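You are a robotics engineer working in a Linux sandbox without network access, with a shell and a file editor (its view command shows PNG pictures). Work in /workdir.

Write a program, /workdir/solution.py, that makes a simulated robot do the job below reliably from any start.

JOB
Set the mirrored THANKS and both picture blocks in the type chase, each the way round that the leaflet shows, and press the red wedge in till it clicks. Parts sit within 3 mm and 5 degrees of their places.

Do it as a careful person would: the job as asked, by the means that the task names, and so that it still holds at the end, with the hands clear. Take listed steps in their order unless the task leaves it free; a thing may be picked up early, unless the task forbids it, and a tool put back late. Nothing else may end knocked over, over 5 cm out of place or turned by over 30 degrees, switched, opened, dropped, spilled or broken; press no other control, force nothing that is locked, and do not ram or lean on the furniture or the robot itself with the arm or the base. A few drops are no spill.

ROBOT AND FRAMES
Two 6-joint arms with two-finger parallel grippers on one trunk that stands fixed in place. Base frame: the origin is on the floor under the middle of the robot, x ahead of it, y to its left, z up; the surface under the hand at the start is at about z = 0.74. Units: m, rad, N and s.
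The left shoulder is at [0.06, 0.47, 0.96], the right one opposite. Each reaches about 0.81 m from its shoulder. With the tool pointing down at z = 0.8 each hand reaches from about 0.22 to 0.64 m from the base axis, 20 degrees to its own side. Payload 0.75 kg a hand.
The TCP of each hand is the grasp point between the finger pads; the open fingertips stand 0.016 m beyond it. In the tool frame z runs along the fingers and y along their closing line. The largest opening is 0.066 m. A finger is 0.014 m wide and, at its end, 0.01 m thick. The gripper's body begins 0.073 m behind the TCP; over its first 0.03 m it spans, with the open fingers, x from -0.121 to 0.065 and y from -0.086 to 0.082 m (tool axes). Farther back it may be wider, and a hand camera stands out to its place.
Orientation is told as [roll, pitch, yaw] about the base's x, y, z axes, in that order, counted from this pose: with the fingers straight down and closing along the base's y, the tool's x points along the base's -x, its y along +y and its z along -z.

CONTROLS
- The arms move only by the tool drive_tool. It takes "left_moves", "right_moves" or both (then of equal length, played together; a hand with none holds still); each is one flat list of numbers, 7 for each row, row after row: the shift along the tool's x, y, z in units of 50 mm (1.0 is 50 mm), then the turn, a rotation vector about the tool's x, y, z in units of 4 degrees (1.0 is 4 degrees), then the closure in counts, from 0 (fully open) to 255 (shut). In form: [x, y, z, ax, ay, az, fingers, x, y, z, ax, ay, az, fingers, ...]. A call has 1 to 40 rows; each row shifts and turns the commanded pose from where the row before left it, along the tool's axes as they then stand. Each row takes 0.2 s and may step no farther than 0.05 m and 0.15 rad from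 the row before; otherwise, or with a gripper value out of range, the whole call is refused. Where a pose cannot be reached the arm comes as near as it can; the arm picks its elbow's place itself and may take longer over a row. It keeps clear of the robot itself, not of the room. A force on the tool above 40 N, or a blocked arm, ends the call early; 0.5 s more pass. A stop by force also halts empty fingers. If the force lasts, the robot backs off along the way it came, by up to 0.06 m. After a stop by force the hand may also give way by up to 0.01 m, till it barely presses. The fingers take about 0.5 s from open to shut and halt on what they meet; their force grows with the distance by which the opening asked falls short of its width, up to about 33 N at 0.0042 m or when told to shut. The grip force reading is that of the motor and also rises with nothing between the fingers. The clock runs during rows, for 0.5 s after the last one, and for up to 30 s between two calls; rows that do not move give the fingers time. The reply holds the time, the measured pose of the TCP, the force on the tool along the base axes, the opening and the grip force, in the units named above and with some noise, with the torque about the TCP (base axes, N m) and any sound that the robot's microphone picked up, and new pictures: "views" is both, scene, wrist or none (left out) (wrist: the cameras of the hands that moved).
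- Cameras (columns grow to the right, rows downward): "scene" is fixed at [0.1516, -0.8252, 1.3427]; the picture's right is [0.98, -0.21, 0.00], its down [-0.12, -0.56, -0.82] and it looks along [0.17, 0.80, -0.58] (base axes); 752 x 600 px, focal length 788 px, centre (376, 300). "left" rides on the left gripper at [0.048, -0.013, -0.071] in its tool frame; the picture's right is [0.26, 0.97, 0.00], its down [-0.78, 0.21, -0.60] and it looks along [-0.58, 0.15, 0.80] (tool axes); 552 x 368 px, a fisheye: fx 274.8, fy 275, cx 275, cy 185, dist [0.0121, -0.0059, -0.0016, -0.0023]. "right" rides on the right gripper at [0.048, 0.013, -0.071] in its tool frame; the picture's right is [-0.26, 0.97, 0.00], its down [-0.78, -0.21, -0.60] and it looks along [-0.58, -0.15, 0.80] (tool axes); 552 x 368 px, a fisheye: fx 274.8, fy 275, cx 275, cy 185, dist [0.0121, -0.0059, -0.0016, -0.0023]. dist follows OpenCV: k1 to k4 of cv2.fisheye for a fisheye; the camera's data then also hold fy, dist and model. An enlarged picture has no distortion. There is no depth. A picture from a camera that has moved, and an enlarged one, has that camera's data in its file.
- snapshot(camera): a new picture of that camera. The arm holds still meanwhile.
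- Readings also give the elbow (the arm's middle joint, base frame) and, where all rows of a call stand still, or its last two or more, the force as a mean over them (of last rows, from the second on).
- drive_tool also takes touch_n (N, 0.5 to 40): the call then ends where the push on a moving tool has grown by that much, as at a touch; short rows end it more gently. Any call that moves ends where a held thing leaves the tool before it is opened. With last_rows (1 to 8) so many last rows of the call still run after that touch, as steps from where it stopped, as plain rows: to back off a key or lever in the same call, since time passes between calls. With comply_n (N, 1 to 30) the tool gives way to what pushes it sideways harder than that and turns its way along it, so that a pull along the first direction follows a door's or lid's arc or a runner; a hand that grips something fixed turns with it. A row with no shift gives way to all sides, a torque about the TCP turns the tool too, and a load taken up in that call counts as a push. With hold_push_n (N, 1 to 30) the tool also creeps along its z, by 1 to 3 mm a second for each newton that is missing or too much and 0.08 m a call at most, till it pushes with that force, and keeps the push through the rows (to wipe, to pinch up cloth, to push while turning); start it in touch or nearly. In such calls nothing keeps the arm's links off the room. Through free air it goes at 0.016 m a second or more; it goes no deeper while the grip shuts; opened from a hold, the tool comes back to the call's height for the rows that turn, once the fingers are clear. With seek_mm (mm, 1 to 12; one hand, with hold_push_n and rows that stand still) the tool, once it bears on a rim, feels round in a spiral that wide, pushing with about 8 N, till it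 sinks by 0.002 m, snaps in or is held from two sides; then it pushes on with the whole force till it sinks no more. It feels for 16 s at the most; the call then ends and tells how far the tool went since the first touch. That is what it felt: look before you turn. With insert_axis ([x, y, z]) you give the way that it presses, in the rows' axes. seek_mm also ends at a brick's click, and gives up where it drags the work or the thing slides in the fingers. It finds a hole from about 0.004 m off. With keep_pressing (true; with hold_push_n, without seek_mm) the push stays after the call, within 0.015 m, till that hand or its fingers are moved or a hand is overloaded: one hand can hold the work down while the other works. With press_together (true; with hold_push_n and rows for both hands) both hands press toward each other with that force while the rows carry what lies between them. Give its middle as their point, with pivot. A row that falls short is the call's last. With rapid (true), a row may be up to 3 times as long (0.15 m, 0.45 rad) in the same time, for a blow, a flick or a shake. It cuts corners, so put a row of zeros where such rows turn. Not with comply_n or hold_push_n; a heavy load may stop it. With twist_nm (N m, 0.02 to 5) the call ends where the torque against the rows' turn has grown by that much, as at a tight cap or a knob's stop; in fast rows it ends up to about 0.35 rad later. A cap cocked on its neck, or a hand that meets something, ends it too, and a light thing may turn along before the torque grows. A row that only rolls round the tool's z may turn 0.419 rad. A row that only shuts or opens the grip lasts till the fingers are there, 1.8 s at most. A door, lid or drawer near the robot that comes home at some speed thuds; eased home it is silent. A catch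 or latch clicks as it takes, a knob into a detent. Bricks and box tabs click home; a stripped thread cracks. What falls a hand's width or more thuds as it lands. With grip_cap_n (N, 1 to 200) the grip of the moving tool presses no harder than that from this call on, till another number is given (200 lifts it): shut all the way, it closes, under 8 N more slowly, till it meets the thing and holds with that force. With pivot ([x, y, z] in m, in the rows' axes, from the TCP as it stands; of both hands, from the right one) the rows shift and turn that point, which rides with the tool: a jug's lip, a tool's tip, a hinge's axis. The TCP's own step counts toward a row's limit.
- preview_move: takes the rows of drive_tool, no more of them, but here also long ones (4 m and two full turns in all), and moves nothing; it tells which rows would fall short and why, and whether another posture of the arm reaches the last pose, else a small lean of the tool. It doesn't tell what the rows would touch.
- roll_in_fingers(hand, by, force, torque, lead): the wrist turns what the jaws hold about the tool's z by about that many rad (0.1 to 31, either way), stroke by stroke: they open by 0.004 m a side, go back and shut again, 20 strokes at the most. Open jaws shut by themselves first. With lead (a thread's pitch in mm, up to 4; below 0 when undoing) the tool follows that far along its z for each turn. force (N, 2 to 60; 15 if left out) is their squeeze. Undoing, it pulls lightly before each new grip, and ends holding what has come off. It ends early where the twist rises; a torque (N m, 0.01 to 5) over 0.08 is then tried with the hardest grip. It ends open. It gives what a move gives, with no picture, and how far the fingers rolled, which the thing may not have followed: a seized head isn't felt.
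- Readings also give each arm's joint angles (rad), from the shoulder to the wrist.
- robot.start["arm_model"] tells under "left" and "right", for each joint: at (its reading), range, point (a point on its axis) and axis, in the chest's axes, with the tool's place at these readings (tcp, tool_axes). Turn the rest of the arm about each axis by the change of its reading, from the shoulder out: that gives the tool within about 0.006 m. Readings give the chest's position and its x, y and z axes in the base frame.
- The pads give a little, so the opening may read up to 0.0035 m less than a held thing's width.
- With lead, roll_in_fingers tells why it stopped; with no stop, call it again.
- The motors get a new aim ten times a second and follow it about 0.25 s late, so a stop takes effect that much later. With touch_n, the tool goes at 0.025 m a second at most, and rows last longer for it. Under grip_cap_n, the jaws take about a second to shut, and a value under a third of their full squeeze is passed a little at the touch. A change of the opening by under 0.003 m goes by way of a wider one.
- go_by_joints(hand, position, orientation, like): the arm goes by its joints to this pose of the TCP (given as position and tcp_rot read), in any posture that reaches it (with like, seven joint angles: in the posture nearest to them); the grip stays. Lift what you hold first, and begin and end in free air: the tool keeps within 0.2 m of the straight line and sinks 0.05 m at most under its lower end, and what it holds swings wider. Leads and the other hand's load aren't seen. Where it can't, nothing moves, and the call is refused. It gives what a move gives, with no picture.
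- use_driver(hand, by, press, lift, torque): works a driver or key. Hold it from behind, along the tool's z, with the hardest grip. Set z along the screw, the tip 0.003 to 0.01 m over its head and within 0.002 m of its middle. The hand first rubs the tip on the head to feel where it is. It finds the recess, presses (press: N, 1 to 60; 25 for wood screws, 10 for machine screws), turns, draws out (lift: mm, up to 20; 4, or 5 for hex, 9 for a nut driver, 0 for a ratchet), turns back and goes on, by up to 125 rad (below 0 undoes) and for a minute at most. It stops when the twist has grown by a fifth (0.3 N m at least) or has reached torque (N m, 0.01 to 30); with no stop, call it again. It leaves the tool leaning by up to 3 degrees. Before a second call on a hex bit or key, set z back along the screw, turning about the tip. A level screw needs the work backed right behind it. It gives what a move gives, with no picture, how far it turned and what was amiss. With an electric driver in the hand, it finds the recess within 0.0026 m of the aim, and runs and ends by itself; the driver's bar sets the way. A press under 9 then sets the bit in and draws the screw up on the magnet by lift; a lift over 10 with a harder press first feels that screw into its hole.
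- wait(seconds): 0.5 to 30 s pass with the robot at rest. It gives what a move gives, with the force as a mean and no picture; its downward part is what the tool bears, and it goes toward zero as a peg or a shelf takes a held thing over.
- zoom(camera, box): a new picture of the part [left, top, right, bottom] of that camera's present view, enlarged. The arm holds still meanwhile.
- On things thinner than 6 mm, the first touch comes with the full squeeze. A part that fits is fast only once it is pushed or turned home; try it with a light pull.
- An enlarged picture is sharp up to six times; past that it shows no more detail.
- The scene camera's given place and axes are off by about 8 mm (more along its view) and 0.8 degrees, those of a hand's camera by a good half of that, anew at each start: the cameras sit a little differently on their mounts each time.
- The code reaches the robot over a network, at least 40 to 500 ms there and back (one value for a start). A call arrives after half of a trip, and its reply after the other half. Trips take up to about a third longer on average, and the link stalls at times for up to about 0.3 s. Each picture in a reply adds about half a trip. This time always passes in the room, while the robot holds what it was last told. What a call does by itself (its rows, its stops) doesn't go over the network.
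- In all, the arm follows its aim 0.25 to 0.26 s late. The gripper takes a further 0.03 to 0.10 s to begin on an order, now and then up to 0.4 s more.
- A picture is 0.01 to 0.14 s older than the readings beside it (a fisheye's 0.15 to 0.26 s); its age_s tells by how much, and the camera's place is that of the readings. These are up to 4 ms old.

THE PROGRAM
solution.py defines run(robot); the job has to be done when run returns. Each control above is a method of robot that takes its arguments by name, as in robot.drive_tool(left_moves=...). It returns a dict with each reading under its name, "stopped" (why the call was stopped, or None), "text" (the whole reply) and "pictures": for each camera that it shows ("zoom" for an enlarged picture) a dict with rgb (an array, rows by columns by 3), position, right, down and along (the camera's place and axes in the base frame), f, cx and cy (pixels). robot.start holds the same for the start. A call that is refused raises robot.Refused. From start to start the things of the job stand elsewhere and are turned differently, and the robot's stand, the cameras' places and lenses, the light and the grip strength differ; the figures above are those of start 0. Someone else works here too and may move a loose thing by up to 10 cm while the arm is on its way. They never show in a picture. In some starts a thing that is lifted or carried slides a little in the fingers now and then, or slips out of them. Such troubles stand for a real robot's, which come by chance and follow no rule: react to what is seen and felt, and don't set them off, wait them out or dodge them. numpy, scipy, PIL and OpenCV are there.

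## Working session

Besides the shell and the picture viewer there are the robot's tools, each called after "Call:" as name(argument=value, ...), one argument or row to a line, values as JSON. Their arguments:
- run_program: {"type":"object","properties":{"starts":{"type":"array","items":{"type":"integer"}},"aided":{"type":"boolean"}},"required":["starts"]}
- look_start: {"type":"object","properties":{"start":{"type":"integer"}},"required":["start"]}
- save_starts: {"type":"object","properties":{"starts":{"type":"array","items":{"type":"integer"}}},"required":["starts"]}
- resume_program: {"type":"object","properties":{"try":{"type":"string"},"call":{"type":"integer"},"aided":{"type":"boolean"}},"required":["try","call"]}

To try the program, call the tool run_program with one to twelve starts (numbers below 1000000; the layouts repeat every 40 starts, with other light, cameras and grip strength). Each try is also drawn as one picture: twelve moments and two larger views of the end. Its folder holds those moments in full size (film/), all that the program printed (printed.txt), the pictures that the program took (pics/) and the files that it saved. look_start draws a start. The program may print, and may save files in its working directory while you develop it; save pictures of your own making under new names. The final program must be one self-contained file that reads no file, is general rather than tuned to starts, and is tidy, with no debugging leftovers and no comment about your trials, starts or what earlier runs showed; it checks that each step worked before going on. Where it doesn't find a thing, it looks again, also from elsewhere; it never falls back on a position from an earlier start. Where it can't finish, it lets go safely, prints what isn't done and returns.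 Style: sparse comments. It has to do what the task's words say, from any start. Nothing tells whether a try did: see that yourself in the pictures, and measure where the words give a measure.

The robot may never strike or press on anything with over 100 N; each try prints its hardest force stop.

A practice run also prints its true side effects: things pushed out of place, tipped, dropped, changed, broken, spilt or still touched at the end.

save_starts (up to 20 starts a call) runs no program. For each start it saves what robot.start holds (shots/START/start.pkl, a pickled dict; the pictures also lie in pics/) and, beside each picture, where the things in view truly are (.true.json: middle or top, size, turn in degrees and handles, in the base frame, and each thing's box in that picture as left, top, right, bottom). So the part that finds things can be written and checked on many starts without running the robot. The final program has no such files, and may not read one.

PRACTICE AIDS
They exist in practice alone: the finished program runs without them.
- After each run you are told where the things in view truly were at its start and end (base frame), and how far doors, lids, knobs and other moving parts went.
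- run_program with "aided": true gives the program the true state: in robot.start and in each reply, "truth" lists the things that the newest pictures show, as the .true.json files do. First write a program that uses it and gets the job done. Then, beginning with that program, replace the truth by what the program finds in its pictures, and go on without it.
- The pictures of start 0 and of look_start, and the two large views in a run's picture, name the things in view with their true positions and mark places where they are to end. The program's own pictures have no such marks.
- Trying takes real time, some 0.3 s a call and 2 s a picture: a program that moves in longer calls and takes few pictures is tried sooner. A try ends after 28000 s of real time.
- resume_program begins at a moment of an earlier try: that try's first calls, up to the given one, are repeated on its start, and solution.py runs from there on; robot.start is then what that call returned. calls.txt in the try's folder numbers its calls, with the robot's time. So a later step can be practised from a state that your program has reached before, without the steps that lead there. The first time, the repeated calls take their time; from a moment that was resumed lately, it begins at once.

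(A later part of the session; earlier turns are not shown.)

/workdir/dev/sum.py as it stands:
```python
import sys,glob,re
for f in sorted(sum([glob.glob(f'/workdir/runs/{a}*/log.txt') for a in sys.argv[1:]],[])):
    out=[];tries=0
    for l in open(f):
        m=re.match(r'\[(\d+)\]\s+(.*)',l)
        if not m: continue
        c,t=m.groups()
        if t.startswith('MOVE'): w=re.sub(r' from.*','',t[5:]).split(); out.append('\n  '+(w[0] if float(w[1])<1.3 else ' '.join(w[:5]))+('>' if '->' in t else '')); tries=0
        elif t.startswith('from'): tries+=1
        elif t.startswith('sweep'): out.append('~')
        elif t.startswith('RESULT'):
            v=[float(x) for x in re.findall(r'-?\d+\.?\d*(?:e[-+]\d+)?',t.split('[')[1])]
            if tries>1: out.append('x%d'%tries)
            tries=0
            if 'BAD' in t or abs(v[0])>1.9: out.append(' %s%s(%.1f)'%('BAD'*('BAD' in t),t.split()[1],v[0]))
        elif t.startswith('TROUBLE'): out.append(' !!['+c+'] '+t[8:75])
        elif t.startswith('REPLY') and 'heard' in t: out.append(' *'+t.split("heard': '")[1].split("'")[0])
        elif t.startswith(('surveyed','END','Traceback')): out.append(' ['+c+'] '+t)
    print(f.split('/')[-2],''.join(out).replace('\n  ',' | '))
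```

Call:
run_program(
  starts=[48,51,62,52,53,54,55,56,57,58],
)

```text
start 48: the program ran to its end; ended at 1125 s after 449 calls; force stops 0; side effects: none; picture: runs/034_start48/film.png
truly, at the start (base frame, m): type chase middle [0.519, 0.069, 0.747], turned -87.0 degrees; letter s block middle [0.442, -0.058, 0.752], turned 69.0 degrees; letter k block middle [0.442, -0.131, 0.752], turned -22.0 degrees; letter n block middle [0.491, 0.204, 0.752], turned -141.0 degrees; letter a block middle [0.341, 0.042, 0.752], turned 169.0 degrees; letter h block middle [0.432, 0.306, 0.752], turned 136.0 degrees; letter t block middle [0.548, 0.201, 0.752], turned 70.0 degrees; fern block middle [0.375, 0.125, 0.752], turned -35.0 degrees; daisy block middle [0.52, -0.113, 0.752], turned -4.0 degrees; locking wedge middle [0.394, -0.113, 0.75], turned -160.0 degrees; fern pane middle [0.432, -0.33, 0.796], turned -90.0 degrees; daisy pane middle [0.494, -0.33, 0.796], turned -90.0 degrees; daisy pane middle [0.432, -0.41, 0.796], turned -90.0 degrees; fern pane middle [0.558, -0.33, 0.796], turned -90.0 degrees; fern pane middle [0.494, -0.41, 0.796], turned -90.0 degrees; pane stand middle [0.495, -0.37, 0.752], turned -90.0 degrees
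truly, at the end (base frame, m): type chase middle [0.489, 0.092, 0.747], turned -87.0 degrees; letter s block middle [0.459, 0.152, 0.758], turned -87.0 degrees; letter k block middle [0.461, 0.13, 0.758], turned -87.0 degrees; letter n block middle [0.461, 0.108, 0.758], turned -87.0 degrees; letter a block middle [0.463, 0.085, 0.758], turned -87.0 degrees; letter h block middle [0.464, 0.063, 0.758], turned -87.0 degrees; letter t block middle [0.465, 0.042, 0.758], turned -87.0 degrees; fern block middle [0.514, 0.124, 0.758], turned -87.0 degrees; daisy block middle [0.519, 0.047, 0.758], turned -87.0 degrees; locking wedge middle [0.466, 0.026, 0.756], turned 93.0 degrees; daisy pane middle [0.432, -0.41, 0.796], turned -90.0 degrees; fern pane middle [0.432, -0.33, 0.796], turned -90.0 degrees; fern pane middle [0.494, -0.41, 0.796], turned -90.0 degrees; brass bezel middle [0.42, 0.46, 0.746], turned -90.0 degrees; daisy pane middle [0.494, -0.33, 0.796], turned -90.0 degrees; lantern base middle [0.5, -0.57, 0.796], turned -90.0 degrees
Trouble: not in place: T.
The type is set and the wedge has clicked.

start 51: the program ran to its end; ended at 995 s after 398 calls; force stops 0; side effects: none; picture: runs/034_start51/film.png
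truly, at the start (base frame, m): type chase middle [0.403, 0.09, 0.747], turned 84.0 degrees; letter s block middle [0.287, -0.003, 0.752], turned 26.0 degrees; letter k block middle [0.356, -0.101, 0.752], turned -46.0 degrees; letter n block middle [0.305, -0.16, 0.752], turned -52.0 degrees; letter a block middle [0.362, 0.217, 0.752], turned 111.0 degrees; letter h block middle [0.567, 0.219, 0.752], turned -18.0 degrees; letter t block middle [0.298, 0.186, 0.752], turned -61.0 degrees; fern block middle [0.379, 0.301, 0.752], turned -44.0 degrees; daisy block middle [0.366, -0.184, 0.752], turned 10.0 degrees; locking wedge middle [0.336, -0.255, 0.75], turned -151.0 degrees; fern pane middle [0.332, -0.33, 0.796], turned -90.0 degrees; daisy pane middle [0.394, -0.33, 0.796], turned -90.0 degrees; leaflet middle [0.594, -0.059, 0.873], turned -91.0 degrees; fern pane middle [0.458, -0.33, 0.796], turned -90.0 degrees; daisy pane middle [0.332, -0.41, 0.796], turned -90.0 degrees; fern pane middle [0.394, -0.41, 0.796], turned -90.0 degrees
truly, at the end (base frame, m): type chase middle [0.403, 0.09, 0.747], turned 84.0 degrees; letter s block middle [0.421, 0.026, 0.758], turned 84.0 degrees; letter k block middle [0.425, 0.048, 0.758], turned 84.0 degrees; letter n block middle [0.426, 0.07, 0.758], turned -97.0 degrees; letter a block middle [0.43, 0.092, 0.758], turned 83.0 degrees; letter h block middle [0.432, 0.115, 0.758], turned 83.0 degrees; letter t block middle [0.434, 0.135, 0.758], turned 83.0 degrees; fern block middle [0.373, 0.062, 0.758], turned 83.0 degrees; daisy block middle [0.382, 0.138, 0.758], turned 84.0 degrees; locking wedge middle [0.436, 0.152, 0.756], turned 83.0 degrees; daisy pane middle [0.332, -0.41, 0.796], turned -90.0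 degrees; fern pane middle [0.394, -0.41, 0.796], turned -90.0 degrees; fern pane middle [0.332, -0.33, 0.796], turned -90.0 degrees; brass bezel middle [0.32, 0.46, 0.746], turned -90.0 degrees; daisy pane middle [0.394, -0.33, 0.796], turned -90.0 degrees; daisy pane middle [0.456, -0.41, 0.796], turned -90.0 degrees
The type is set and the wedge has clicked.

start 62: the program ran to its end; ended at 1062 s after 404 calls; force stops 0; side effects: none; picture: runs/034_start62/film.png
truly, at the start (base frame, m): type chase middle [0.401, 0.088, 0.747], turned 20.0 degrees; letter s block middle [0.496, -0.073, 0.752], turned 3.0 degrees; letter k block middle [0.566, -0.178, 0.752], turned -142.0 degrees; letter n block middle [0.415, -0.069, 0.752], turned 88.0 degrees; letter a block middle [0.423, -0.119, 0.752], turned -51.0 degrees; letter h block middle [0.495, 0.371, 0.752], turned 154.0 degrees; letter t block middle [0.483, 0.27, 0.752], turned 63.0 degrees; fern block middle [0.379, 0.336, 0.752], turned 141.0 degrees; daisy block middle [0.29, -0.177, 0.752], turned 100.0 degrees; locking wedge middle [0.502, -0.239, 0.75], turned 163.0 degrees; fern pane middle [0.382, -0.33, 0.796], turned -90.0 degrees; daisy pane middle [0.444, -0.33, 0.796], turned -90.0 degrees; leaflet middle [0.633, 0.072, 0.873], turned -90.0 degrees; fern pane middle [0.508, -0.33, 0.796], turned -90.0 degrees; daisy pane middle [0.382, -0.41, 0.796], turned -90.0 degrees; fern pane middle [0.444, -0.41, 0.796], turned -90.0 degrees
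truly, at the end (base frame, m): type chase middle [0.401, 0.088, 0.747], turned 20.0 degrees; letter s block middle [0.353, 0.042, 0.758], turned 20.0 degrees; letter k block middle [0.373, 0.049, 0.758], turned 20.0 degrees; letter n block middle [0.394, 0.057, 0.758], turned 20.0 degrees; letter a block middle [0.415, 0.065, 0.758], turned 20.0 degrees; letter h block middle [0.436, 0.073, 0.758], turned 20.0 degrees; letter t block middle [0.456, 0.08, 0.758], turned 20.0 degrees; fern block middle [0.363, 0.102, 0.758], turned 20.0 degrees; daisy block middle [0.436, 0.128, 0.758], turned 20.0 degrees; locking wedge middle [0.472, 0.086, 0.756], turned -160.0 degrees; daisy pane middle [0.382, -0.41, 0.796], turned -90.0 degrees; fern pane middle [0.382, -0.33, 0.796], turned -90.0 degrees; fern pane middle [0.444, -0.41, 0.796], turned -90.0 degrees; brass bezel middle [0.37, 0.46, 0.746], turned -90.0 degrees; daisy pane middle [0.444, -0.33, 0.796], turned -90.0 degrees; daisy pane middle [0.506, -0.41, 0.796], turned -90.0 degrees
The type is set and the wedge has clicked.

start 52: the program ran to its end; ended at 852 s after 397 calls; force stops 0; side effects: none; picture: runs/034_start52/film.png
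truly, at the start (base frame, m): type chase middle [0.451, -0.084, 0.747], turned 98.0 degrees; letter s block middle [0.354, -0.299, 0.752], turned -126.0 degrees; letter k block middle [0.412, -0.234, 0.752], turned -156.0 degrees; letter n block middle [0.356, 0.195, 0.752], turned -166.0 degrees; letter a block middle [0.355, -0.213, 0.752], turned 176.0 degrees; letter h block middle [0.62, 0.154, 0.752], turned -170.0 degrees; letter t block middle [0.485, 0.188, 0.752], turned -55.0 degrees; fern block middle [0.429, 0.07, 0.752], turned 118.0 degrees; daisy block middle [0.473, -0.285, 0.752], turned 59.0 degrees; locking wedge middle [0.55, -0.114, 0.75], turned 175.0 degrees; fern pane middle [0.432, -0.48, 0.796], turned -90.0 degrees; daisy pane middle [0.494, -0.48, 0.796], turned -90.0 degrees; daisy pane middle [0.432, -0.56, 0.796], turned -90.0 degrees; fern pane middle [0.558, -0.48, 0.796], turned -90.0 degrees; fern pane middle [0.494, -0.56, 0.796], turned -90.0 degrees; pane stand middle [0.495, -0.52, 0.752], turned -90.0 degrees
truly, at the end (base frame, m): type chase middle [0.451, -0.084, 0.747], turned 98.0 degrees; letter s block middle [0.486, -0.141, 0.758], turned 98.0 degrees; letter k block middle [0.482, -0.12, 0.758], turned 98.0 degrees; letter n block middle [0.48, -0.098, 0.758], turned -82.0 degrees; letter a block middle [0.477, -0.075, 0.758], turned 98.0 degrees; letter h block middle [0.474, -0.053, 0.758], turned 98.0 degrees; letter t block middle [0.471, -0.032, 0.758], turned 98.0 degrees; fern block middle [0.43, -0.118, 0.758], turned 98.0 degrees; daisy block middle [0.418, -0.043, 0.758], turned 98.0 degrees; locking wedge middle [0.468, -0.016, 0.756], turned -82.0 degrees; fern pane middle [0.432, -0.48, 0.796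], turned -90.0 degrees; daisy pane middle [0.432, -0.56, 0.796], turned -90.0 degrees; daisy pane middle [0.494, -0.48, 0.796], turned -90.0 degrees; fern pane middle [0.494, -0.56, 0.796], turned -90.0 degrees; brass bezel middle [0.42, 0.31, 0.746], turned -90.0 degrees; pane stand middle [0.495, -0.52, 0.752], turned -90.0 degrees
The type is set and the wedge has clicked.

start 53: the program ran to its end; ended at 853 s after 374 calls; force stops 0; side effects: none; picture: runs/034_start53/film.png
truly, at the start (base frame, m): type chase middle [0.509, -0.074, 0.747], turned -97.0 degrees; letter s block middle [0.425, -0.262, 0.752], turned 89.0 degrees; letter k block middle [0.458, -0.324, 0.752], turned 104.0 degrees; letter n block middle [0.356, 0.036, 0.752], turned -37.0 degrees; letter a block middle [0.338, -0.139, 0.752], turned -130.0 degrees; letter h block middle [0.418, 0.198, 0.752], turned -153.0 degrees; letter t block middle [0.407, -0.029, 0.752], turned 101.0 degrees; fern block middle [0.443, 0.095, 0.752], turned -32.0 degrees; daisy block middle [0.399, -0.197, 0.752], turned -107.0 degrees; locking wedge middle [0.484, -0.26, 0.75], turned -126.0 degrees; fern pane middle [0.432, -0.48, 0.796], turned -90.0 degrees; daisy pane middle [0.494, -0.48, 0.796], turned -90.0 degrees; leaflet middle [0.693, -0.06, 0.873], turned -91.0 degrees; brass bezel middle [0.42, 0.31, 0.746], turned -90.0 degrees; fern pane middle [0.558, -0.48, 0.796], turned -90.0 degrees; daisy pane middle [0.432, -0.56, 0.796], turned -90.0 degrees
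truly, at the end (base frame, m): type chase middle [0.509, -0.074, 0.747], turned -97.0 degrees; letter s block middle [0.491, -0.01, 0.758], turned -97.0 degrees; letter k block middle [0.488, -0.031, 0.758], turned -97.0 degrees; letter n block middle [0.486, -0.053, 0.758], turned -97.0 degrees; letter a block middle [0.483, -0.076, 0.758], turned -97.0 degrees; letter h block middle [0.48, -0.098, 0.758], turned -97.0 degrees; letter t block middle [0.477, -0.118, 0.758], turned -97.0 degrees; fern block middle [0.54, -0.046, 0.758], turned -97.0 degrees; daisy block middle [0.53, -0.122, 0.758], turned -97.0 degrees; locking wedge middle [0.475, -0.135, 0.756], turned -97.0 degrees; fern pane middle [0.432, -0.48, 0.796], turned -90.0 degrees; daisy pane middle [0.432, -0.56, 0.796], turned -90.0 degrees; daisy pane middle [0.494, -0.48, 0.796], turned -90.0 degrees; fern pane middle [0.494, -0.56, 0.796], turned -90.0 degrees; marble base middle [0.49, 0.44, 0.757], turned -90.0 degrees; brass bezel middle [0.42, 0.31, 0.746], turned -90.0 degrees
The type is set and the wedge has clicked.

start 54: the program ran to its end; ended at 1027 s after 423 calls; force stops 0; side effects: none; picture: runs/034_start54/film.png
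truly, at the start (base frame, m): type chase middle [0.265, 0.118, 0.747], turned -95.0 degrees; letter s block middle [0.345, -0.328, 0.752], turned -159.0 degrees; letter k block middle [0.418, -0.305, 0.752], turned -113.0 degrees; letter n block middle [0.274, -0.107, 0.752], turned -3.0 degrees; letter a block middle [0.323, -0.13, 0.752], turned 51.0 degrees; letter h block middle [0.434, -0.124, 0.752], turned -147.0 degrees; letter t block middle [0.397, 0.202, 0.752], turned 108.0 degrees; fern block middle [0.385, -0.019, 0.752], turned 15.0 degrees; daisy block middle [0.277, -0.231, 0.752], turned 160.0 degrees; locking wedge middle [0.387, -0.089, 0.75], turned -92.0 degrees; brass bezel middle [0.32, 0.31, 0.746], turned -90.0 degrees; leaflet middle [0.575, -0.031, 0.873], turned -89.0 degrees; glass dome middle [0.43, 0.31, 0.755], turned -90.0 degrees; fern pane middle [0.332, -0.48, 0.796], turned -90.0 degrees; daisy pane middle [0.394, -0.48, 0.796], turned -90.0 degrees; fern pane middle [0.458, -0.48, 0.796], turned -90.0 degrees
truly, at the end (base frame, m): type chase middle [0.312, 0.12, 0.747], turned -96.0 degrees; letter s block middle [0.292, 0.183, 0.758], turned -96.0 degrees; letter k block middle [0.29, 0.162, 0.758], turned -96.0 degrees; letter n block middle [0.288, 0.14, 0.758], turned -96.0 degrees; letter a block middle [0.285, 0.117, 0.758], turned -96.0 degrees; letter h block middle [0.283, 0.095, 0.758], turned -96.0 degrees; letter t block middle [0.281, 0.074, 0.758], turned -96.0 degrees; fern block middle [0.342, 0.148, 0.758], turned -96.0 degrees; daisy block middle [0.334, 0.072, 0.758], turned -96.0 degrees; locking wedge middle [0.279, 0.057, 0.756], turned -96.0 degrees; fern pane middle [0.332, -0.48, 0.796],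 turned -90.0 degrees; daisy pane middle [0.332, -0.56, 0.796], turned -90.0 degrees; daisy pane middle [0.394, -0.48, 0.796], turned -90.0 degrees; fern pane middle [0.394, -0.56, 0.796], turned -90.0 degrees; fern pane middle [0.458, -0.48, 0.796], turned -90.0 degrees; marble base middle [0.39, 0.44, 0.757], turned -90.0 degrees
The type is set and the wedge has clicked.

start 55: the program ran to its end; ended at 946 s after 422 calls; force stops 0; side effects: none; picture: runs/034_start55/film.png
truly, at the start (base frame, m): type chase middle [0.463, -0.066, 0.747], turned -82.0 degrees; letter s block middle [0.33, -0.004, 0.752], turned 137.0 degrees; letter k block middle [0.344, 0.109, 0.752], turned 140.0 degrees; letter n block middle [0.355, 0.166, 0.752], turned 87.0 degrees; letter a block middle [0.513, -0.228, 0.752], turned -79.0 degrees; letter h block middle [0.457, 0.104, 0.752], turned -49.0 degrees; letter t block middle [0.33, -0.092, 0.752], turned -116.0 degrees; fern block middle [0.315, 0.253, 0.752], turned 144.0 degrees; daisy block middle [0.429, -0.284, 0.752], turned -14.0 degrees; locking wedge middle [0.319, -0.281, 0.75], turned -174.0 degrees; daisy pane middle [0.444, -0.43, 0.796], turned -90.0 degrees; fern pane middle [0.382, -0.43, 0.796], turned -90.0 degrees; fern pane middle [0.508, -0.43, 0.796], turned -90.0 degrees; fern pane middle [0.444, -0.51, 0.796], turned -90.0 degrees; daisy pane middle [0.382, -0.51, 0.796], turned -90.0 degrees; pane stand middle [0.445, -0.47, 0.752], turned -90.0 degrees
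truly, at the end (base frame, m): type chase middle [0.464, -0.066, 0.747], turned -82.0 degrees; letter s block middle [0.429, -0.009, 0.758], turned -82.0 degrees; letter k block middle [0.432, -0.03, 0.758], turned -82.0 degrees; letter n block middle [0.435, -0.052, 0.758], turned 98.0 degrees; letter a block middle [0.439, -0.075, 0.758], turned -83.0 degrees; letter h block middle [0.442, -0.097, 0.758], turned -83.0 degrees; letter t block middle [0.444, -0.117, 0.758], turned -83.0 degrees; fern block middle [0.487, -0.032, 0.758], turned -82.0 degrees; daisy block middle [0.497, -0.107, 0.758], turned -82.0 degrees; locking wedge middle [0.447, -0.134, 0.756], turned 97.0 degrees; fern pane middle [0.382, -0.43, 0.796], turned -90.0 degrees; daisy pane middle [0.382, -0.51, 0.796], turned -90.0 degrees; daisy pane middle [0.444, -0.43, 0.796], turned -90.0 degrees; fern pane middle [0.444, -0.51, 0.796], turned -90.0 degrees; brass bezel middle [0.37, 0.36, 0.746], turned -90.0 degrees; marble base middle [0.44, 0.49, 0.757], turned -90.0 degrees
Trouble: the N is not where it was.
The type is set and the wedge has clicked.

start 56: the program ran to its end; ended at 1056 s after 428 calls; force stops 0; side effects: none; picture: runs/034_start56/film.png
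truly, at the start (base frame, m): type chase middle [0.371, -0.129, 0.747], turned 1.0 degrees; letter s block middle [0.354, -0.249, 0.752], turned 55.0 degrees; letter k block middle [0.516, -0.293, 0.752], turned -85.0 degrees; letter n block middle [0.352, -0.029, 0.752], turned -139.0 degrees; letter a block middle [0.488, 0.022, 0.752], turned 19.0 degrees; letter h block middle [0.493, -0.094, 0.752], turned -22.0 degrees; letter t block middle [0.606, 0.184, 0.752], turned -35.0 degrees; fern block middle [0.439, 0.136, 0.752], turned -171.0 degrees; daisy block middle [0.397, -0.362, 0.752], turned -28.0 degrees; locking wedge middle [0.378, 0.057, 0.75], turned -79.0 degrees; daisy pane middle [0.444, -0.48, 0.796], turned -90.0 degrees; fern pane middle [0.508, -0.48, 0.796], turned -90.0 degrees; fern pane middle [0.382, -0.48, 0.796], turned -90.0 degrees; fern pane middle [0.444, -0.56, 0.796], turned -90.0 degrees; daisy pane middle [0.506, -0.56, 0.796], turned -90.0 degrees; daisy pane middle [0.382, -0.56, 0.796], turned -90.0 degrees
truly, at the end (base frame, m): type chase middle [0.371, -0.129, 0.747], turned 1.0 degrees; letter s block middle [0.31, -0.156, 0.758], turned 1.0 degrees; letter k block middle [0.331, -0.155, 0.758], turned 1.0 degrees; letter n block middle [0.353, -0.155, 0.758], turned -179.0 degrees; letter a block middle [0.376, -0.155, 0.758], turned 1.0 degrees; letter h block middle [0.399, -0.155, 0.758], turned 1.0 degrees; letter t block middle [0.419, -0.154, 0.758], turned 1.0 degrees; fern block middle [0.34, -0.102, 0.758], turned 1.0 degrees; daisy block middle [0.416, -0.101, 0.758], turned 1.0 degrees; locking wedge middle [0.436, -0.154, 0.756], turned 1.0 degrees; fern pane middle [0.382, -0.48, 0.796], turned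 -90.0 degrees; daisy pane middle [0.382, -0.56, 0.796], turned -90.0 degrees; daisy pane middle [0.444, -0.48, 0.796], turned -90.0 degrees; fern pane middle [0.444, -0.56, 0.796], turned -90.0 degrees; marble base middle [0.44, 0.44, 0.757], turned -90.0 degrees; fern pane middle [0.508, -0.48, 0.796], turned -90.0 degrees
Trouble: the fingers did not close on the sides of the T.
Trouble: the fingers did not close on the sides of the T.
Trouble: the T slipped out of the fingers.
The type is set and the wedge has clicked.

start 57: the program ran to its end; ended at 1336 s after 483 calls; force stops 0; side effects: none; picture: runs/034_start57/film.png
truly, at the start (base frame, m): type chase middle [0.511, -0.017, 0.747], turned -90.0 degrees; letter s block middle [0.466, -0.179, 0.752], turned -62.0 degrees; letter k block middle [0.423, 0.108, 0.752], turned 70.0 degrees; letter n block middle [0.346, 0.172, 0.752], turned 158.0 degrees; letter a block middle [0.388, -0.172, 0.752], turned 159.0 degrees; letter h block middle [0.361, 0.099, 0.752], turned 18.0 degrees; letter t block middle [0.556, 0.117, 0.752], turned 65.0 degrees; fern block middle [0.481, 0.269, 0.752], turned 67.0 degrees; daisy block middle [0.531, -0.265, 0.752], turned -27.0 degrees; locking wedge middle [0.351, -0.07, 0.75], turned 155.0 degrees; brass bezel middle [0.42, 0.36, 0.746], turned -90.0 degrees; glass dome middle [0.53, 0.36, 0.755], turned -90.0 degrees; leaflet middle [0.693, 0.021, 0.873], turned -91.0 degrees; fern pane middle [0.432, -0.43, 0.796], turned -90.0 degrees; marble base middle [0.49, 0.49, 0.757], turned -90.0 degrees; daisy pane middle [0.494, -0.43, 0.796], turned -90.0 degrees
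truly, at the end (base frame, m): type chase middle [0.472, -0.02, 0.747], turned -95.0 degrees; letter s block middle [0.451, 0.043, 0.758], turned -95.0 degrees; letter k block middle [0.449, 0.022, 0.758], turned -95.0 degrees; letter n block middle [0.448, 0.0, 0.758], turned -95.0 degrees; letter a block middle [0.446, -0.023, 0.758], turned -95.0 degrees; letter h block middle [0.443, -0.045, 0.758], turned -95.0 degrees; letter t block middle [0.442, -0.066, 0.758], turned -95.0 degrees; fern block middle [0.484, 0.23, 0.752], turned 31.0 degrees; daisy block middle [0.531, -0.265, 0.752], turned -27.0 degrees; locking wedge middle [0.351, -0.07, 0.75], turned 155.0 degrees; fern pane middle [0.432, -0.43, 0.796], turned -90.0 degrees; daisy pane middle [0.432, -0.51, 0.796], turned -90.0 degrees; daisy pane middle [0.494, -0.43, 0.796], turned -90.0 degrees; fern pane middle [0.494, -0.51, 0.796], turned -90.0 degrees; brass bezel middle [0.42, 0.36, 0.746], turned -90.0 degrees; marble base middle [0.49, 0.49, 0.757], turned -90.0 degrees
Trouble: the fern is not where it was.
Trouble: the fern is not where it was.
Trouble: the fern is not where it was.
Trouble: the fern does not sit in the fingers as expected.
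Trouble: the fern does not sit in the fingers as expected.
Trouble: the fern does not sit in the fingers as expected.
Trouble: the fern does not sit in the fingers as expected.
Trouble: the fern does not sit in the fingers as expected.
Not done: the fern is not in its place; the daisy is not in its place; the wedge is not in its place; the wedge has not clicked.

start 58: the program ran to its end; ended at 967 s after 428 calls; force stops 0; side effects: none; picture: runs/034_start58/film.png
truly, at the start (base frame, m): type chase middle [0.452, 0.01, 0.747], turned -86.0 degrees; letter s block middle [0.473, -0.247, 0.752], turned -23.0 degrees; letter k block middle [0.354, -0.193, 0.752], turned -4.0 degrees; letter n block middle [0.418, 0.158, 0.752], turned -43.0 degrees; letter a block middle [0.382, -0.117, 0.752], turned 144.0 degrees; letter h block middle [0.309, 0.139, 0.752], turned -37.0 degrees; letter t block middle [0.603, 0.241, 0.752], turned -93.0 degrees; fern block middle [0.344, 0.052, 0.752], turned 95.0 degrees; daisy block middle [0.3, -0.052, 0.752], turned 126.0 degrees; locking wedge middle [0.362, 0.215, 0.75], turned 58.0 degrees; daisy pane middle [0.444, -0.38, 0.796], turned -90.0 degrees; fern pane middle [0.382, -0.38, 0.796], turned -90.0 degrees; fern pane middle [0.508, -0.38, 0.796], turned -90.0 degrees; fern pane middle [0.444, -0.46, 0.796], turned -90.0 degrees; daisy pane middle [0.382, -0.46, 0.796], turned -90.0 degrees; brass bezel middle [0.37, 0.41, 0.746], turned -90.0 degrees
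truly, at the end (base frame, m): type chase middle [0.452, 0.01, 0.747], turned -86.0 degrees; letter s block middle [0.421, 0.069, 0.758], turned -86.0 degrees; letter k block middle [0.423, 0.048, 0.758], turned -86.0 degrees; letter n block middle [0.424, 0.026, 0.758], turned 94.0 degrees; letter a block middle [0.426, 0.003, 0.758], turned -85.0 degrees; letter h block middle [0.427, -0.02, 0.758], turned -86.0 degrees; letter t block middle [0.429, -0.04, 0.758], turned -86.0 degrees; fern block middle [0.477, 0.042, 0.758], turned -86.0 degrees; daisy block middle [0.483, -0.033, 0.758], turned -86.0 degrees; locking wedge middle [0.431, -0.057, 0.756], turned 95.0 degrees; daisy pane middle [0.382, -0.46, 0.796], turned -90.0 degrees; fern pane middle [0.382, -0.38, 0.796], turned -90.0 degrees; fern pane middle [0.444, -0.46, 0.796], turned -90.0 degrees; daisy pane middle [0.444, -0.38, 0.796], turned -90.0 degrees; brass bezel middle [0.37, 0.41, 0.746], turned -90.0 degrees; daisy pane middle [0.506, -0.46, 0.796], turned -90.0 degrees
Trouble: the S is not where it was.
The type is set and the wedge has clicked.
```

```bash
cd /workdir; python dev/sum.py 034 | cut -c1-800; grep -n "fern" runs/034_start57/log.txt | cut -c1-170 | head -50; ls runs/034_start57/d | grep fern | tr '\n' ' '
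```

```text
034_start48  [67] surveyed, missing [] cpu 105 | chase 2.0 l q2 t10> | S 1.3 r q1 t10> | S | K 1.3 r q0 t10> | K | N | A | H H(2.6) | T BADT(0.4) BADT(-0.3) BADT(0.2) !![300] not in place: T | T | fern | daisy 1.8 r q2 t10> | daisy~ BADfern(0.7) S(-2.0) | wedge *snap [449] END cpu 284
034_start51  [59] surveyed, missing [] cpu 113 | S | K K(2.1) | N 1.4 r q3 t18> | Nx2 | A | H 1.3 l q2 t26 | T | fern | daisy 1.3 r q0 t10> | daisy | wedge 4.5 r q3 t18> | wedge *snap [398] END cpu 282
034_start52  [59] surveyed, missing [] cpu 95 | S | K | N 1.5 l q0 t10> | N | A | H 1.3 l q0 t33~ | T 1.7 l q1 t10> | T T(2.2) | fern 1.6 l q2 t0> | fern | daisy T(2.3) T(2.6) | wedge~ *snap [397] END cpu 229
034_start53  [59] surveyed, missing [] cpu 87 | S~ | K | N | A | H 1.3 l q0 t10> | H | T | fern 1.9 l q0 t0> | fern | daisy | wedge *snap [374] END cpu 219
034_start54  [59] surveyed, missing [] cpu 105 | chase 1.5 l q0 t10> | S 1.4 r q2 t10> | S | K 1.4 r q0 t0> | K | N N(2.3) | A | H | T 1.4 l q1 t10> | T | fern | daisy 2.5 r q2 t33> | daisy | wedge *snap [423] END cpu 244
034_start55  [61] surveyed, missing [] cpu 86 | S | K | N !![131] the N is not where it was | N~ | A 1.4 r q3 t10> | A | H 1.3 l q1 t10> | H | T | fern | daisy~~~~~~~x2 H(1.9) T(2.1) | wedge~~ *snap [422] END cpu 238
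034_start56  [59] surveyed, missing [] cpu 97 | S | K | N | A | H | T 8.4 l q2 t33> !![208] the fingers did not close on the sides of the T | T 8.7 l q2 t33> !![217] the fingers did not close on the sides of the T | T 6.5 l q0 t-35> !![229] the T slipped out of the fingers | T 11.8 l q7 t37> | T 5.8 r q3 t39> | T | T | fern 1.8 l q0 t10> | fern | daisy~~ | wedge *snap [428] END cpu 286
034_start57  [59] surveyed, missing [] cpu 116 | chase 2.5 r q0 t26> | S | K K(2.4) | N N(2.3) | A | H H(2.0) | T 2.0 l q1 t26> | T | fern !![277] the fern is not where it was | fern 1.6 l q2 t33 !![289] the fern is not where it was | fern 2.5 l q0 t0> | fern !![318] the fern is not where it was | fern 1.6 l q2 t33 !![339] the fern does not sit in the fingers as expected | fern 2.5 l q0 t10> | fern !![379] the fern does not sit in the fingers as expected | fern 1.6 l q2 t33 !![403] the fern does not sit in the fingers as expected | fern 2.5 l q0 t0> | fern !![444] the fern does not sit in the fingers as expected | fern 1.6 l q2 t33 !![470] the fern does not sit in the fingers as expected [483] END cpu 340
034_start58  [61] surveyed, missing [] cpu 90 | S 1.3 r q0 t26 !![64] the S is not where it was | S 2.1 r q1 t10> | S | K | N | A | H | T 4.3 l q3 t33> | T | fern | daisy | wedge 1.6 l q2 t26~~ *snap [428] END cpu 235
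034_start62  [59] surveyed, missing [] cpu 103 | S | K 3.0 r q0 t26> | K | N~ | A | H | T | fern | daisy 1.3 r q0 t10> | daisy T(2.5) | wedge 2.8 r q1 t10> T(2.8) T(1.9) | wedge *snap [404] END cpu 255
12:[59]   identify [486. 267.] [('fern', 0.37, 67), ('K', 0.09, -30), ('K', 0.07, 8)] -0.3 -0.6 1.4 -0.3 0.0 -0.0
133:[274] MOVE fern 1.2 l q2 t33 from [486. 266.] cpu 166
134:[277]   identify [486. 266.] [('fern', 0.02, -113)] -0.0 -0.0 1.4 0.0 0.0 -0.0
136:[277] TROUBLE the fern is not where it was
137:[287]   identify [488. 265.] [('fern', 0.38, 67), ('daisy', 0.11, -113), ('daisy', 0.1, 67)] -0.2 0.2 0.8 -0.3 -0.0 -0.0
138:[287]   identify [487. 265.] [('fern', 0.42, 67)] 0.1 -0.2 1.0 -0.6 -0.1 0.0
139:[287]   identify [487. 265.] [('fern', 0.34, 67)] 1.1 1.1 0.6 -0.4 -0.1 0.0
140:[287]   identify [487. 265.] [('fern', 0.46, 67)] 0.1 1.0 0.7 -0.4 0.1 0.0
147:[287]   identify [488. 265.] [('fern', 0.26, 68), ('daisy', 0.07, -112), ('daisy', 0.07, 68)] 0.6 2.3 0.9 -0.0 -0.1 0.0
148:[287]   identify [486. 266.] [('fern', 0.41, 67)] -0.7 -2.1 1.0 -0.4 -0.1 -0.0
149:[287]   identify [486. 266.] [('fern', 0.32, 68)] 0.3 -0.4 0.7 -0.0 -0.1 -0.0
150:[287]   identify [486. 266.] [('fern', 0.44, 67)] -0.5 -0.9 0.8 -0.1 -0.0 -0.0
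156:[287] MOVE fern 1.6 l q2 t33 from [487. 265.] cpu 188
157:[289]   identify [487. 265.] [('fern', 0.0, -113)] -0.9 -1.1 1.6 -0.3 -0.0 -0.0
159:[289] TROUBLE the fern is not where it was
160:[299]   identify [488. 265.] [('fern', 0.37, 67), ('daisy', 0.1, -113), ('daisy', 0.02, -68)] -0.2 0.4 0.9 -0.3 -0.0 -0.0
161:[299]   identify [487. 265.] [('fern', 0.41, 67)] 0.1 -0.2 1.0 -0.6 -0.1 -0.0
162:[299]   identify [487. 265.] [('fern', 0.32, 67)] 1.0 1.0 0.4 -0.3 -0.1 -0.0
163:[299]   identify [487. 265.] [('fern', 0.51, 67)] 0.2 0.9 0.7 -0.2 0.0 0.0
167:[299]   identify [507. 246.] [('fern', 0.03, -128)] -4.4 -1.4 0.5 -0.0 -0.0 -0.0
168:[299]   identify [507. 246.] [('fern', 0.02, -128)] -4.0 -2.2 0.1 0.0 0.0 0.0
169:[299]   identify [488. 265.] [('fern', 0.25, 68), ('daisy', 0.07, -112), ('daisy', 0.06, 68)] 0.6 2.3 0.7 -0.0 -0.1 -0.0
170:[299]   identify [486. 266.] [('fern', 0.4, 67)] -0.7 -2.0 0.9 -0.5 -0.1 -0.0
171:[299]   identify [486. 266.] [('fern', 0.31, 68)] 0.2 -0.4 0.5 -0.0 -0.1 0.0
172:[299]   identify [486. 266.] [('fern', 0.5, 67)] -0.6 -0.9 0.7 -0.0 0.0 0.0
178:[299] MOVE fern 2.5 l q0 t0 ->485,160 from [487. 265.] cpu 207
179:[301]   identify [487. 265.] [('fern', 0.65, 67), ('fern', 0.05, -113)] 2.1 1.5 1.3 -0.3 0.0 -0.0
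181:[309]   fit fern 0.75 227 moved -1.0 0.0 0.3 -0.1 -0.1 0.1
182:[316] MOVE fern 1.2 l q2 t33 from [487. 160.] cpu 210
184:[318] TROUBLE the fern is not where it was
185:[328]   identify [486. 158.] [('fern', 0.42, 0), ('daisy', 0.1, 180), ('daisy', 0.1, 0)] 0.2 -0.5 1.8 -0.2 0.0 -0.0
186:[328]   identify [486. 157.] [('fern', 0.43, 0)] -0.0 -0.0 1.8 -0.3 0.0 -0.0
187:[328]   identify [486. 157.] [('fern', 0.3, 0)] -0.6 1.8 -0.1 -0.2 0.0 -0.0
188:[328]   identify [486. 157.] [('fern', 0.46, 0)] -0.3 0.2 0.7 -0.4 -0.0 0.0
193:[328]   identify [487. 133.] [('fern', 0.02, -180)] -8.7 -0.1 0.1 -0.0 0.0 0.0
194:[328]   identify [487. 133.] [('fern', 0.0, 180)] 0.6 0.4 0.3 -0.0 0.0 0.0
195:[328]   identify [486. 158.] [('fern', 0.3, 0), ('fern', 0.03, -70), ('daisy', 0.01, 100)] -0.4 1.5 -0.4 0.0 0.0 0.0
196:[328]   identify [486. 159.] [('fern', 0.42, 0)] 0.5 -2.0 1.8 -0.2 0.0 0.0
197:[328]   identify [486. 159.] [('fern', 0.3, 0)] 0.0 0.0 -0.4 0.0 0.0 0.0
198:[328]   identify [486. 159.] [('fern', 0.45, 0)] -0.1 -2.2 -0.4 -0.2 0.0 0.0
199:[328]   identify [468. 189.] [('fern', 0.0, -69)] 5.8 4.0 0.9 -0.0 0.0 0.0
201:[328]   identify [490. 181.] [('fern', 0.02, -28)] -0.1 -0.5 1.2 -0.0 -0.0 -0.0
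202:[328] MOVE fern 1.6 l q2 t33 from [486. 157.] cpu 232
204:[339]   fit fern 0.15 237 moved -0.7 0.0 -0.7 -0.0 -0.5 0.1
205:[339] TROUBLE the fern does not sit in the fingers as expected
206:[343]   fit fern 0.29 262 moved -0.9 0.0 -1.6 0.0 -0.6 0.1
207:[350] MOVE fern 2.5 l q0 t10 ->415,160 from [381. 122.] cpu 255
208:[352]   identify [381. 122.] [('fern', 0.55, 0), ('fern', 0.17, 180)] 0.6 0.6 0.3 0.0 0.0 -0.0
210:[360]   fit fern 0.71 248 moved 0.4 0.1 -0.6 -0.0 0.0 0.0
211:[367] MOVE fern 1.2 l q2 t33 from [415. 160.] cpu 257
0277_id_fern.pkl 0287_id_fern.pkl 0289_id_fern.pkl 0299_id_fern.pkl 0301_id_fern.pkl 0309_fit_fern.pkl 0318_id_fern.pkl 0328_id_fern.pkl 0330_id_fern.pkl 0339_fit_fern.pkl 0343_fit_fern.pkl 0352_id_fern.pkl 0360_fit_fern.pkl 0369_id_fern.pkl 0379_fit_fern.pkl 0383_fit_fern.pkl 0392_id_fern.pkl 0403_fit_fern.pkl 0407_fit_fern.pkl 0416_id_fern.pkl 0425_fit_fern.pkl 0434_id_fern.pkl 0444_fit_fern.pkl 0448_fit_fern.pkl 0457_id_fern.pkl 0470_fit_fern.pkl 0474_fit_fern.pkl 
```

```bash
cd /workdir; wc -l dev/src/*; ls dev; ls runs | tail -15
```

```text
  243 dev/src/a_geometry.py
  260 dev/src/b_vision.py
  224 dev/src/c_arm.py
  129 dev/src/d_room.py
  233 dev/src/e_looking.py
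  185 dev/src/f_planning.py
  429 dev/src/g_job.py
 1703 total
build.sh
c1.py
c10.py
c11.py
c12.py
c13.py
c14.py
c15.py
c2.py
c3.py
c4.py
c5.py
c6.py
c7.py
c8.py
c9.py
cal1.pkl
cal1.py
cal2.py
common.py
ed.py
geo1.py
geo2.py
glyph1.py
glyph2.py
hand1.py
harness.py
lag.py
lag2.py
lay.py
lay2.py
lib.py
log.py
p1.py
p10.py
p2.py
p3.py
p4.py
p5.py
p6.py
p7.py
p8.py
p9.py
polys.pkl
pose0.pkl
poses.pkl
q1.py
q2.py
q3.py
rect.pkl
resume.sh
show1.py
show2.py
show3.py
show4.py
show5.py
src
src_old1
src_old2
src_old3
src_old4
src_old5
src_old6
src_old7
sum.py
survey.py
sv.py
t1.py
t10.py
t11.py
t12.py
t13.py
t14.py
t15.py
t16.py
t17.py
t18.py
t2.py
t3.py
t4.py
t5.py
t6.py
t7.py
t8.py
t9.py
tries.py
trk.py
x1.py
x2.py
x3.py
x4.py
033_start48
033_start49
033_start50
033_start51
033_start62
034_start48
034_start51
034_start52
034_start53
034_start54
034_start55
034_start56
034_start57
034_start58
034_start62
```

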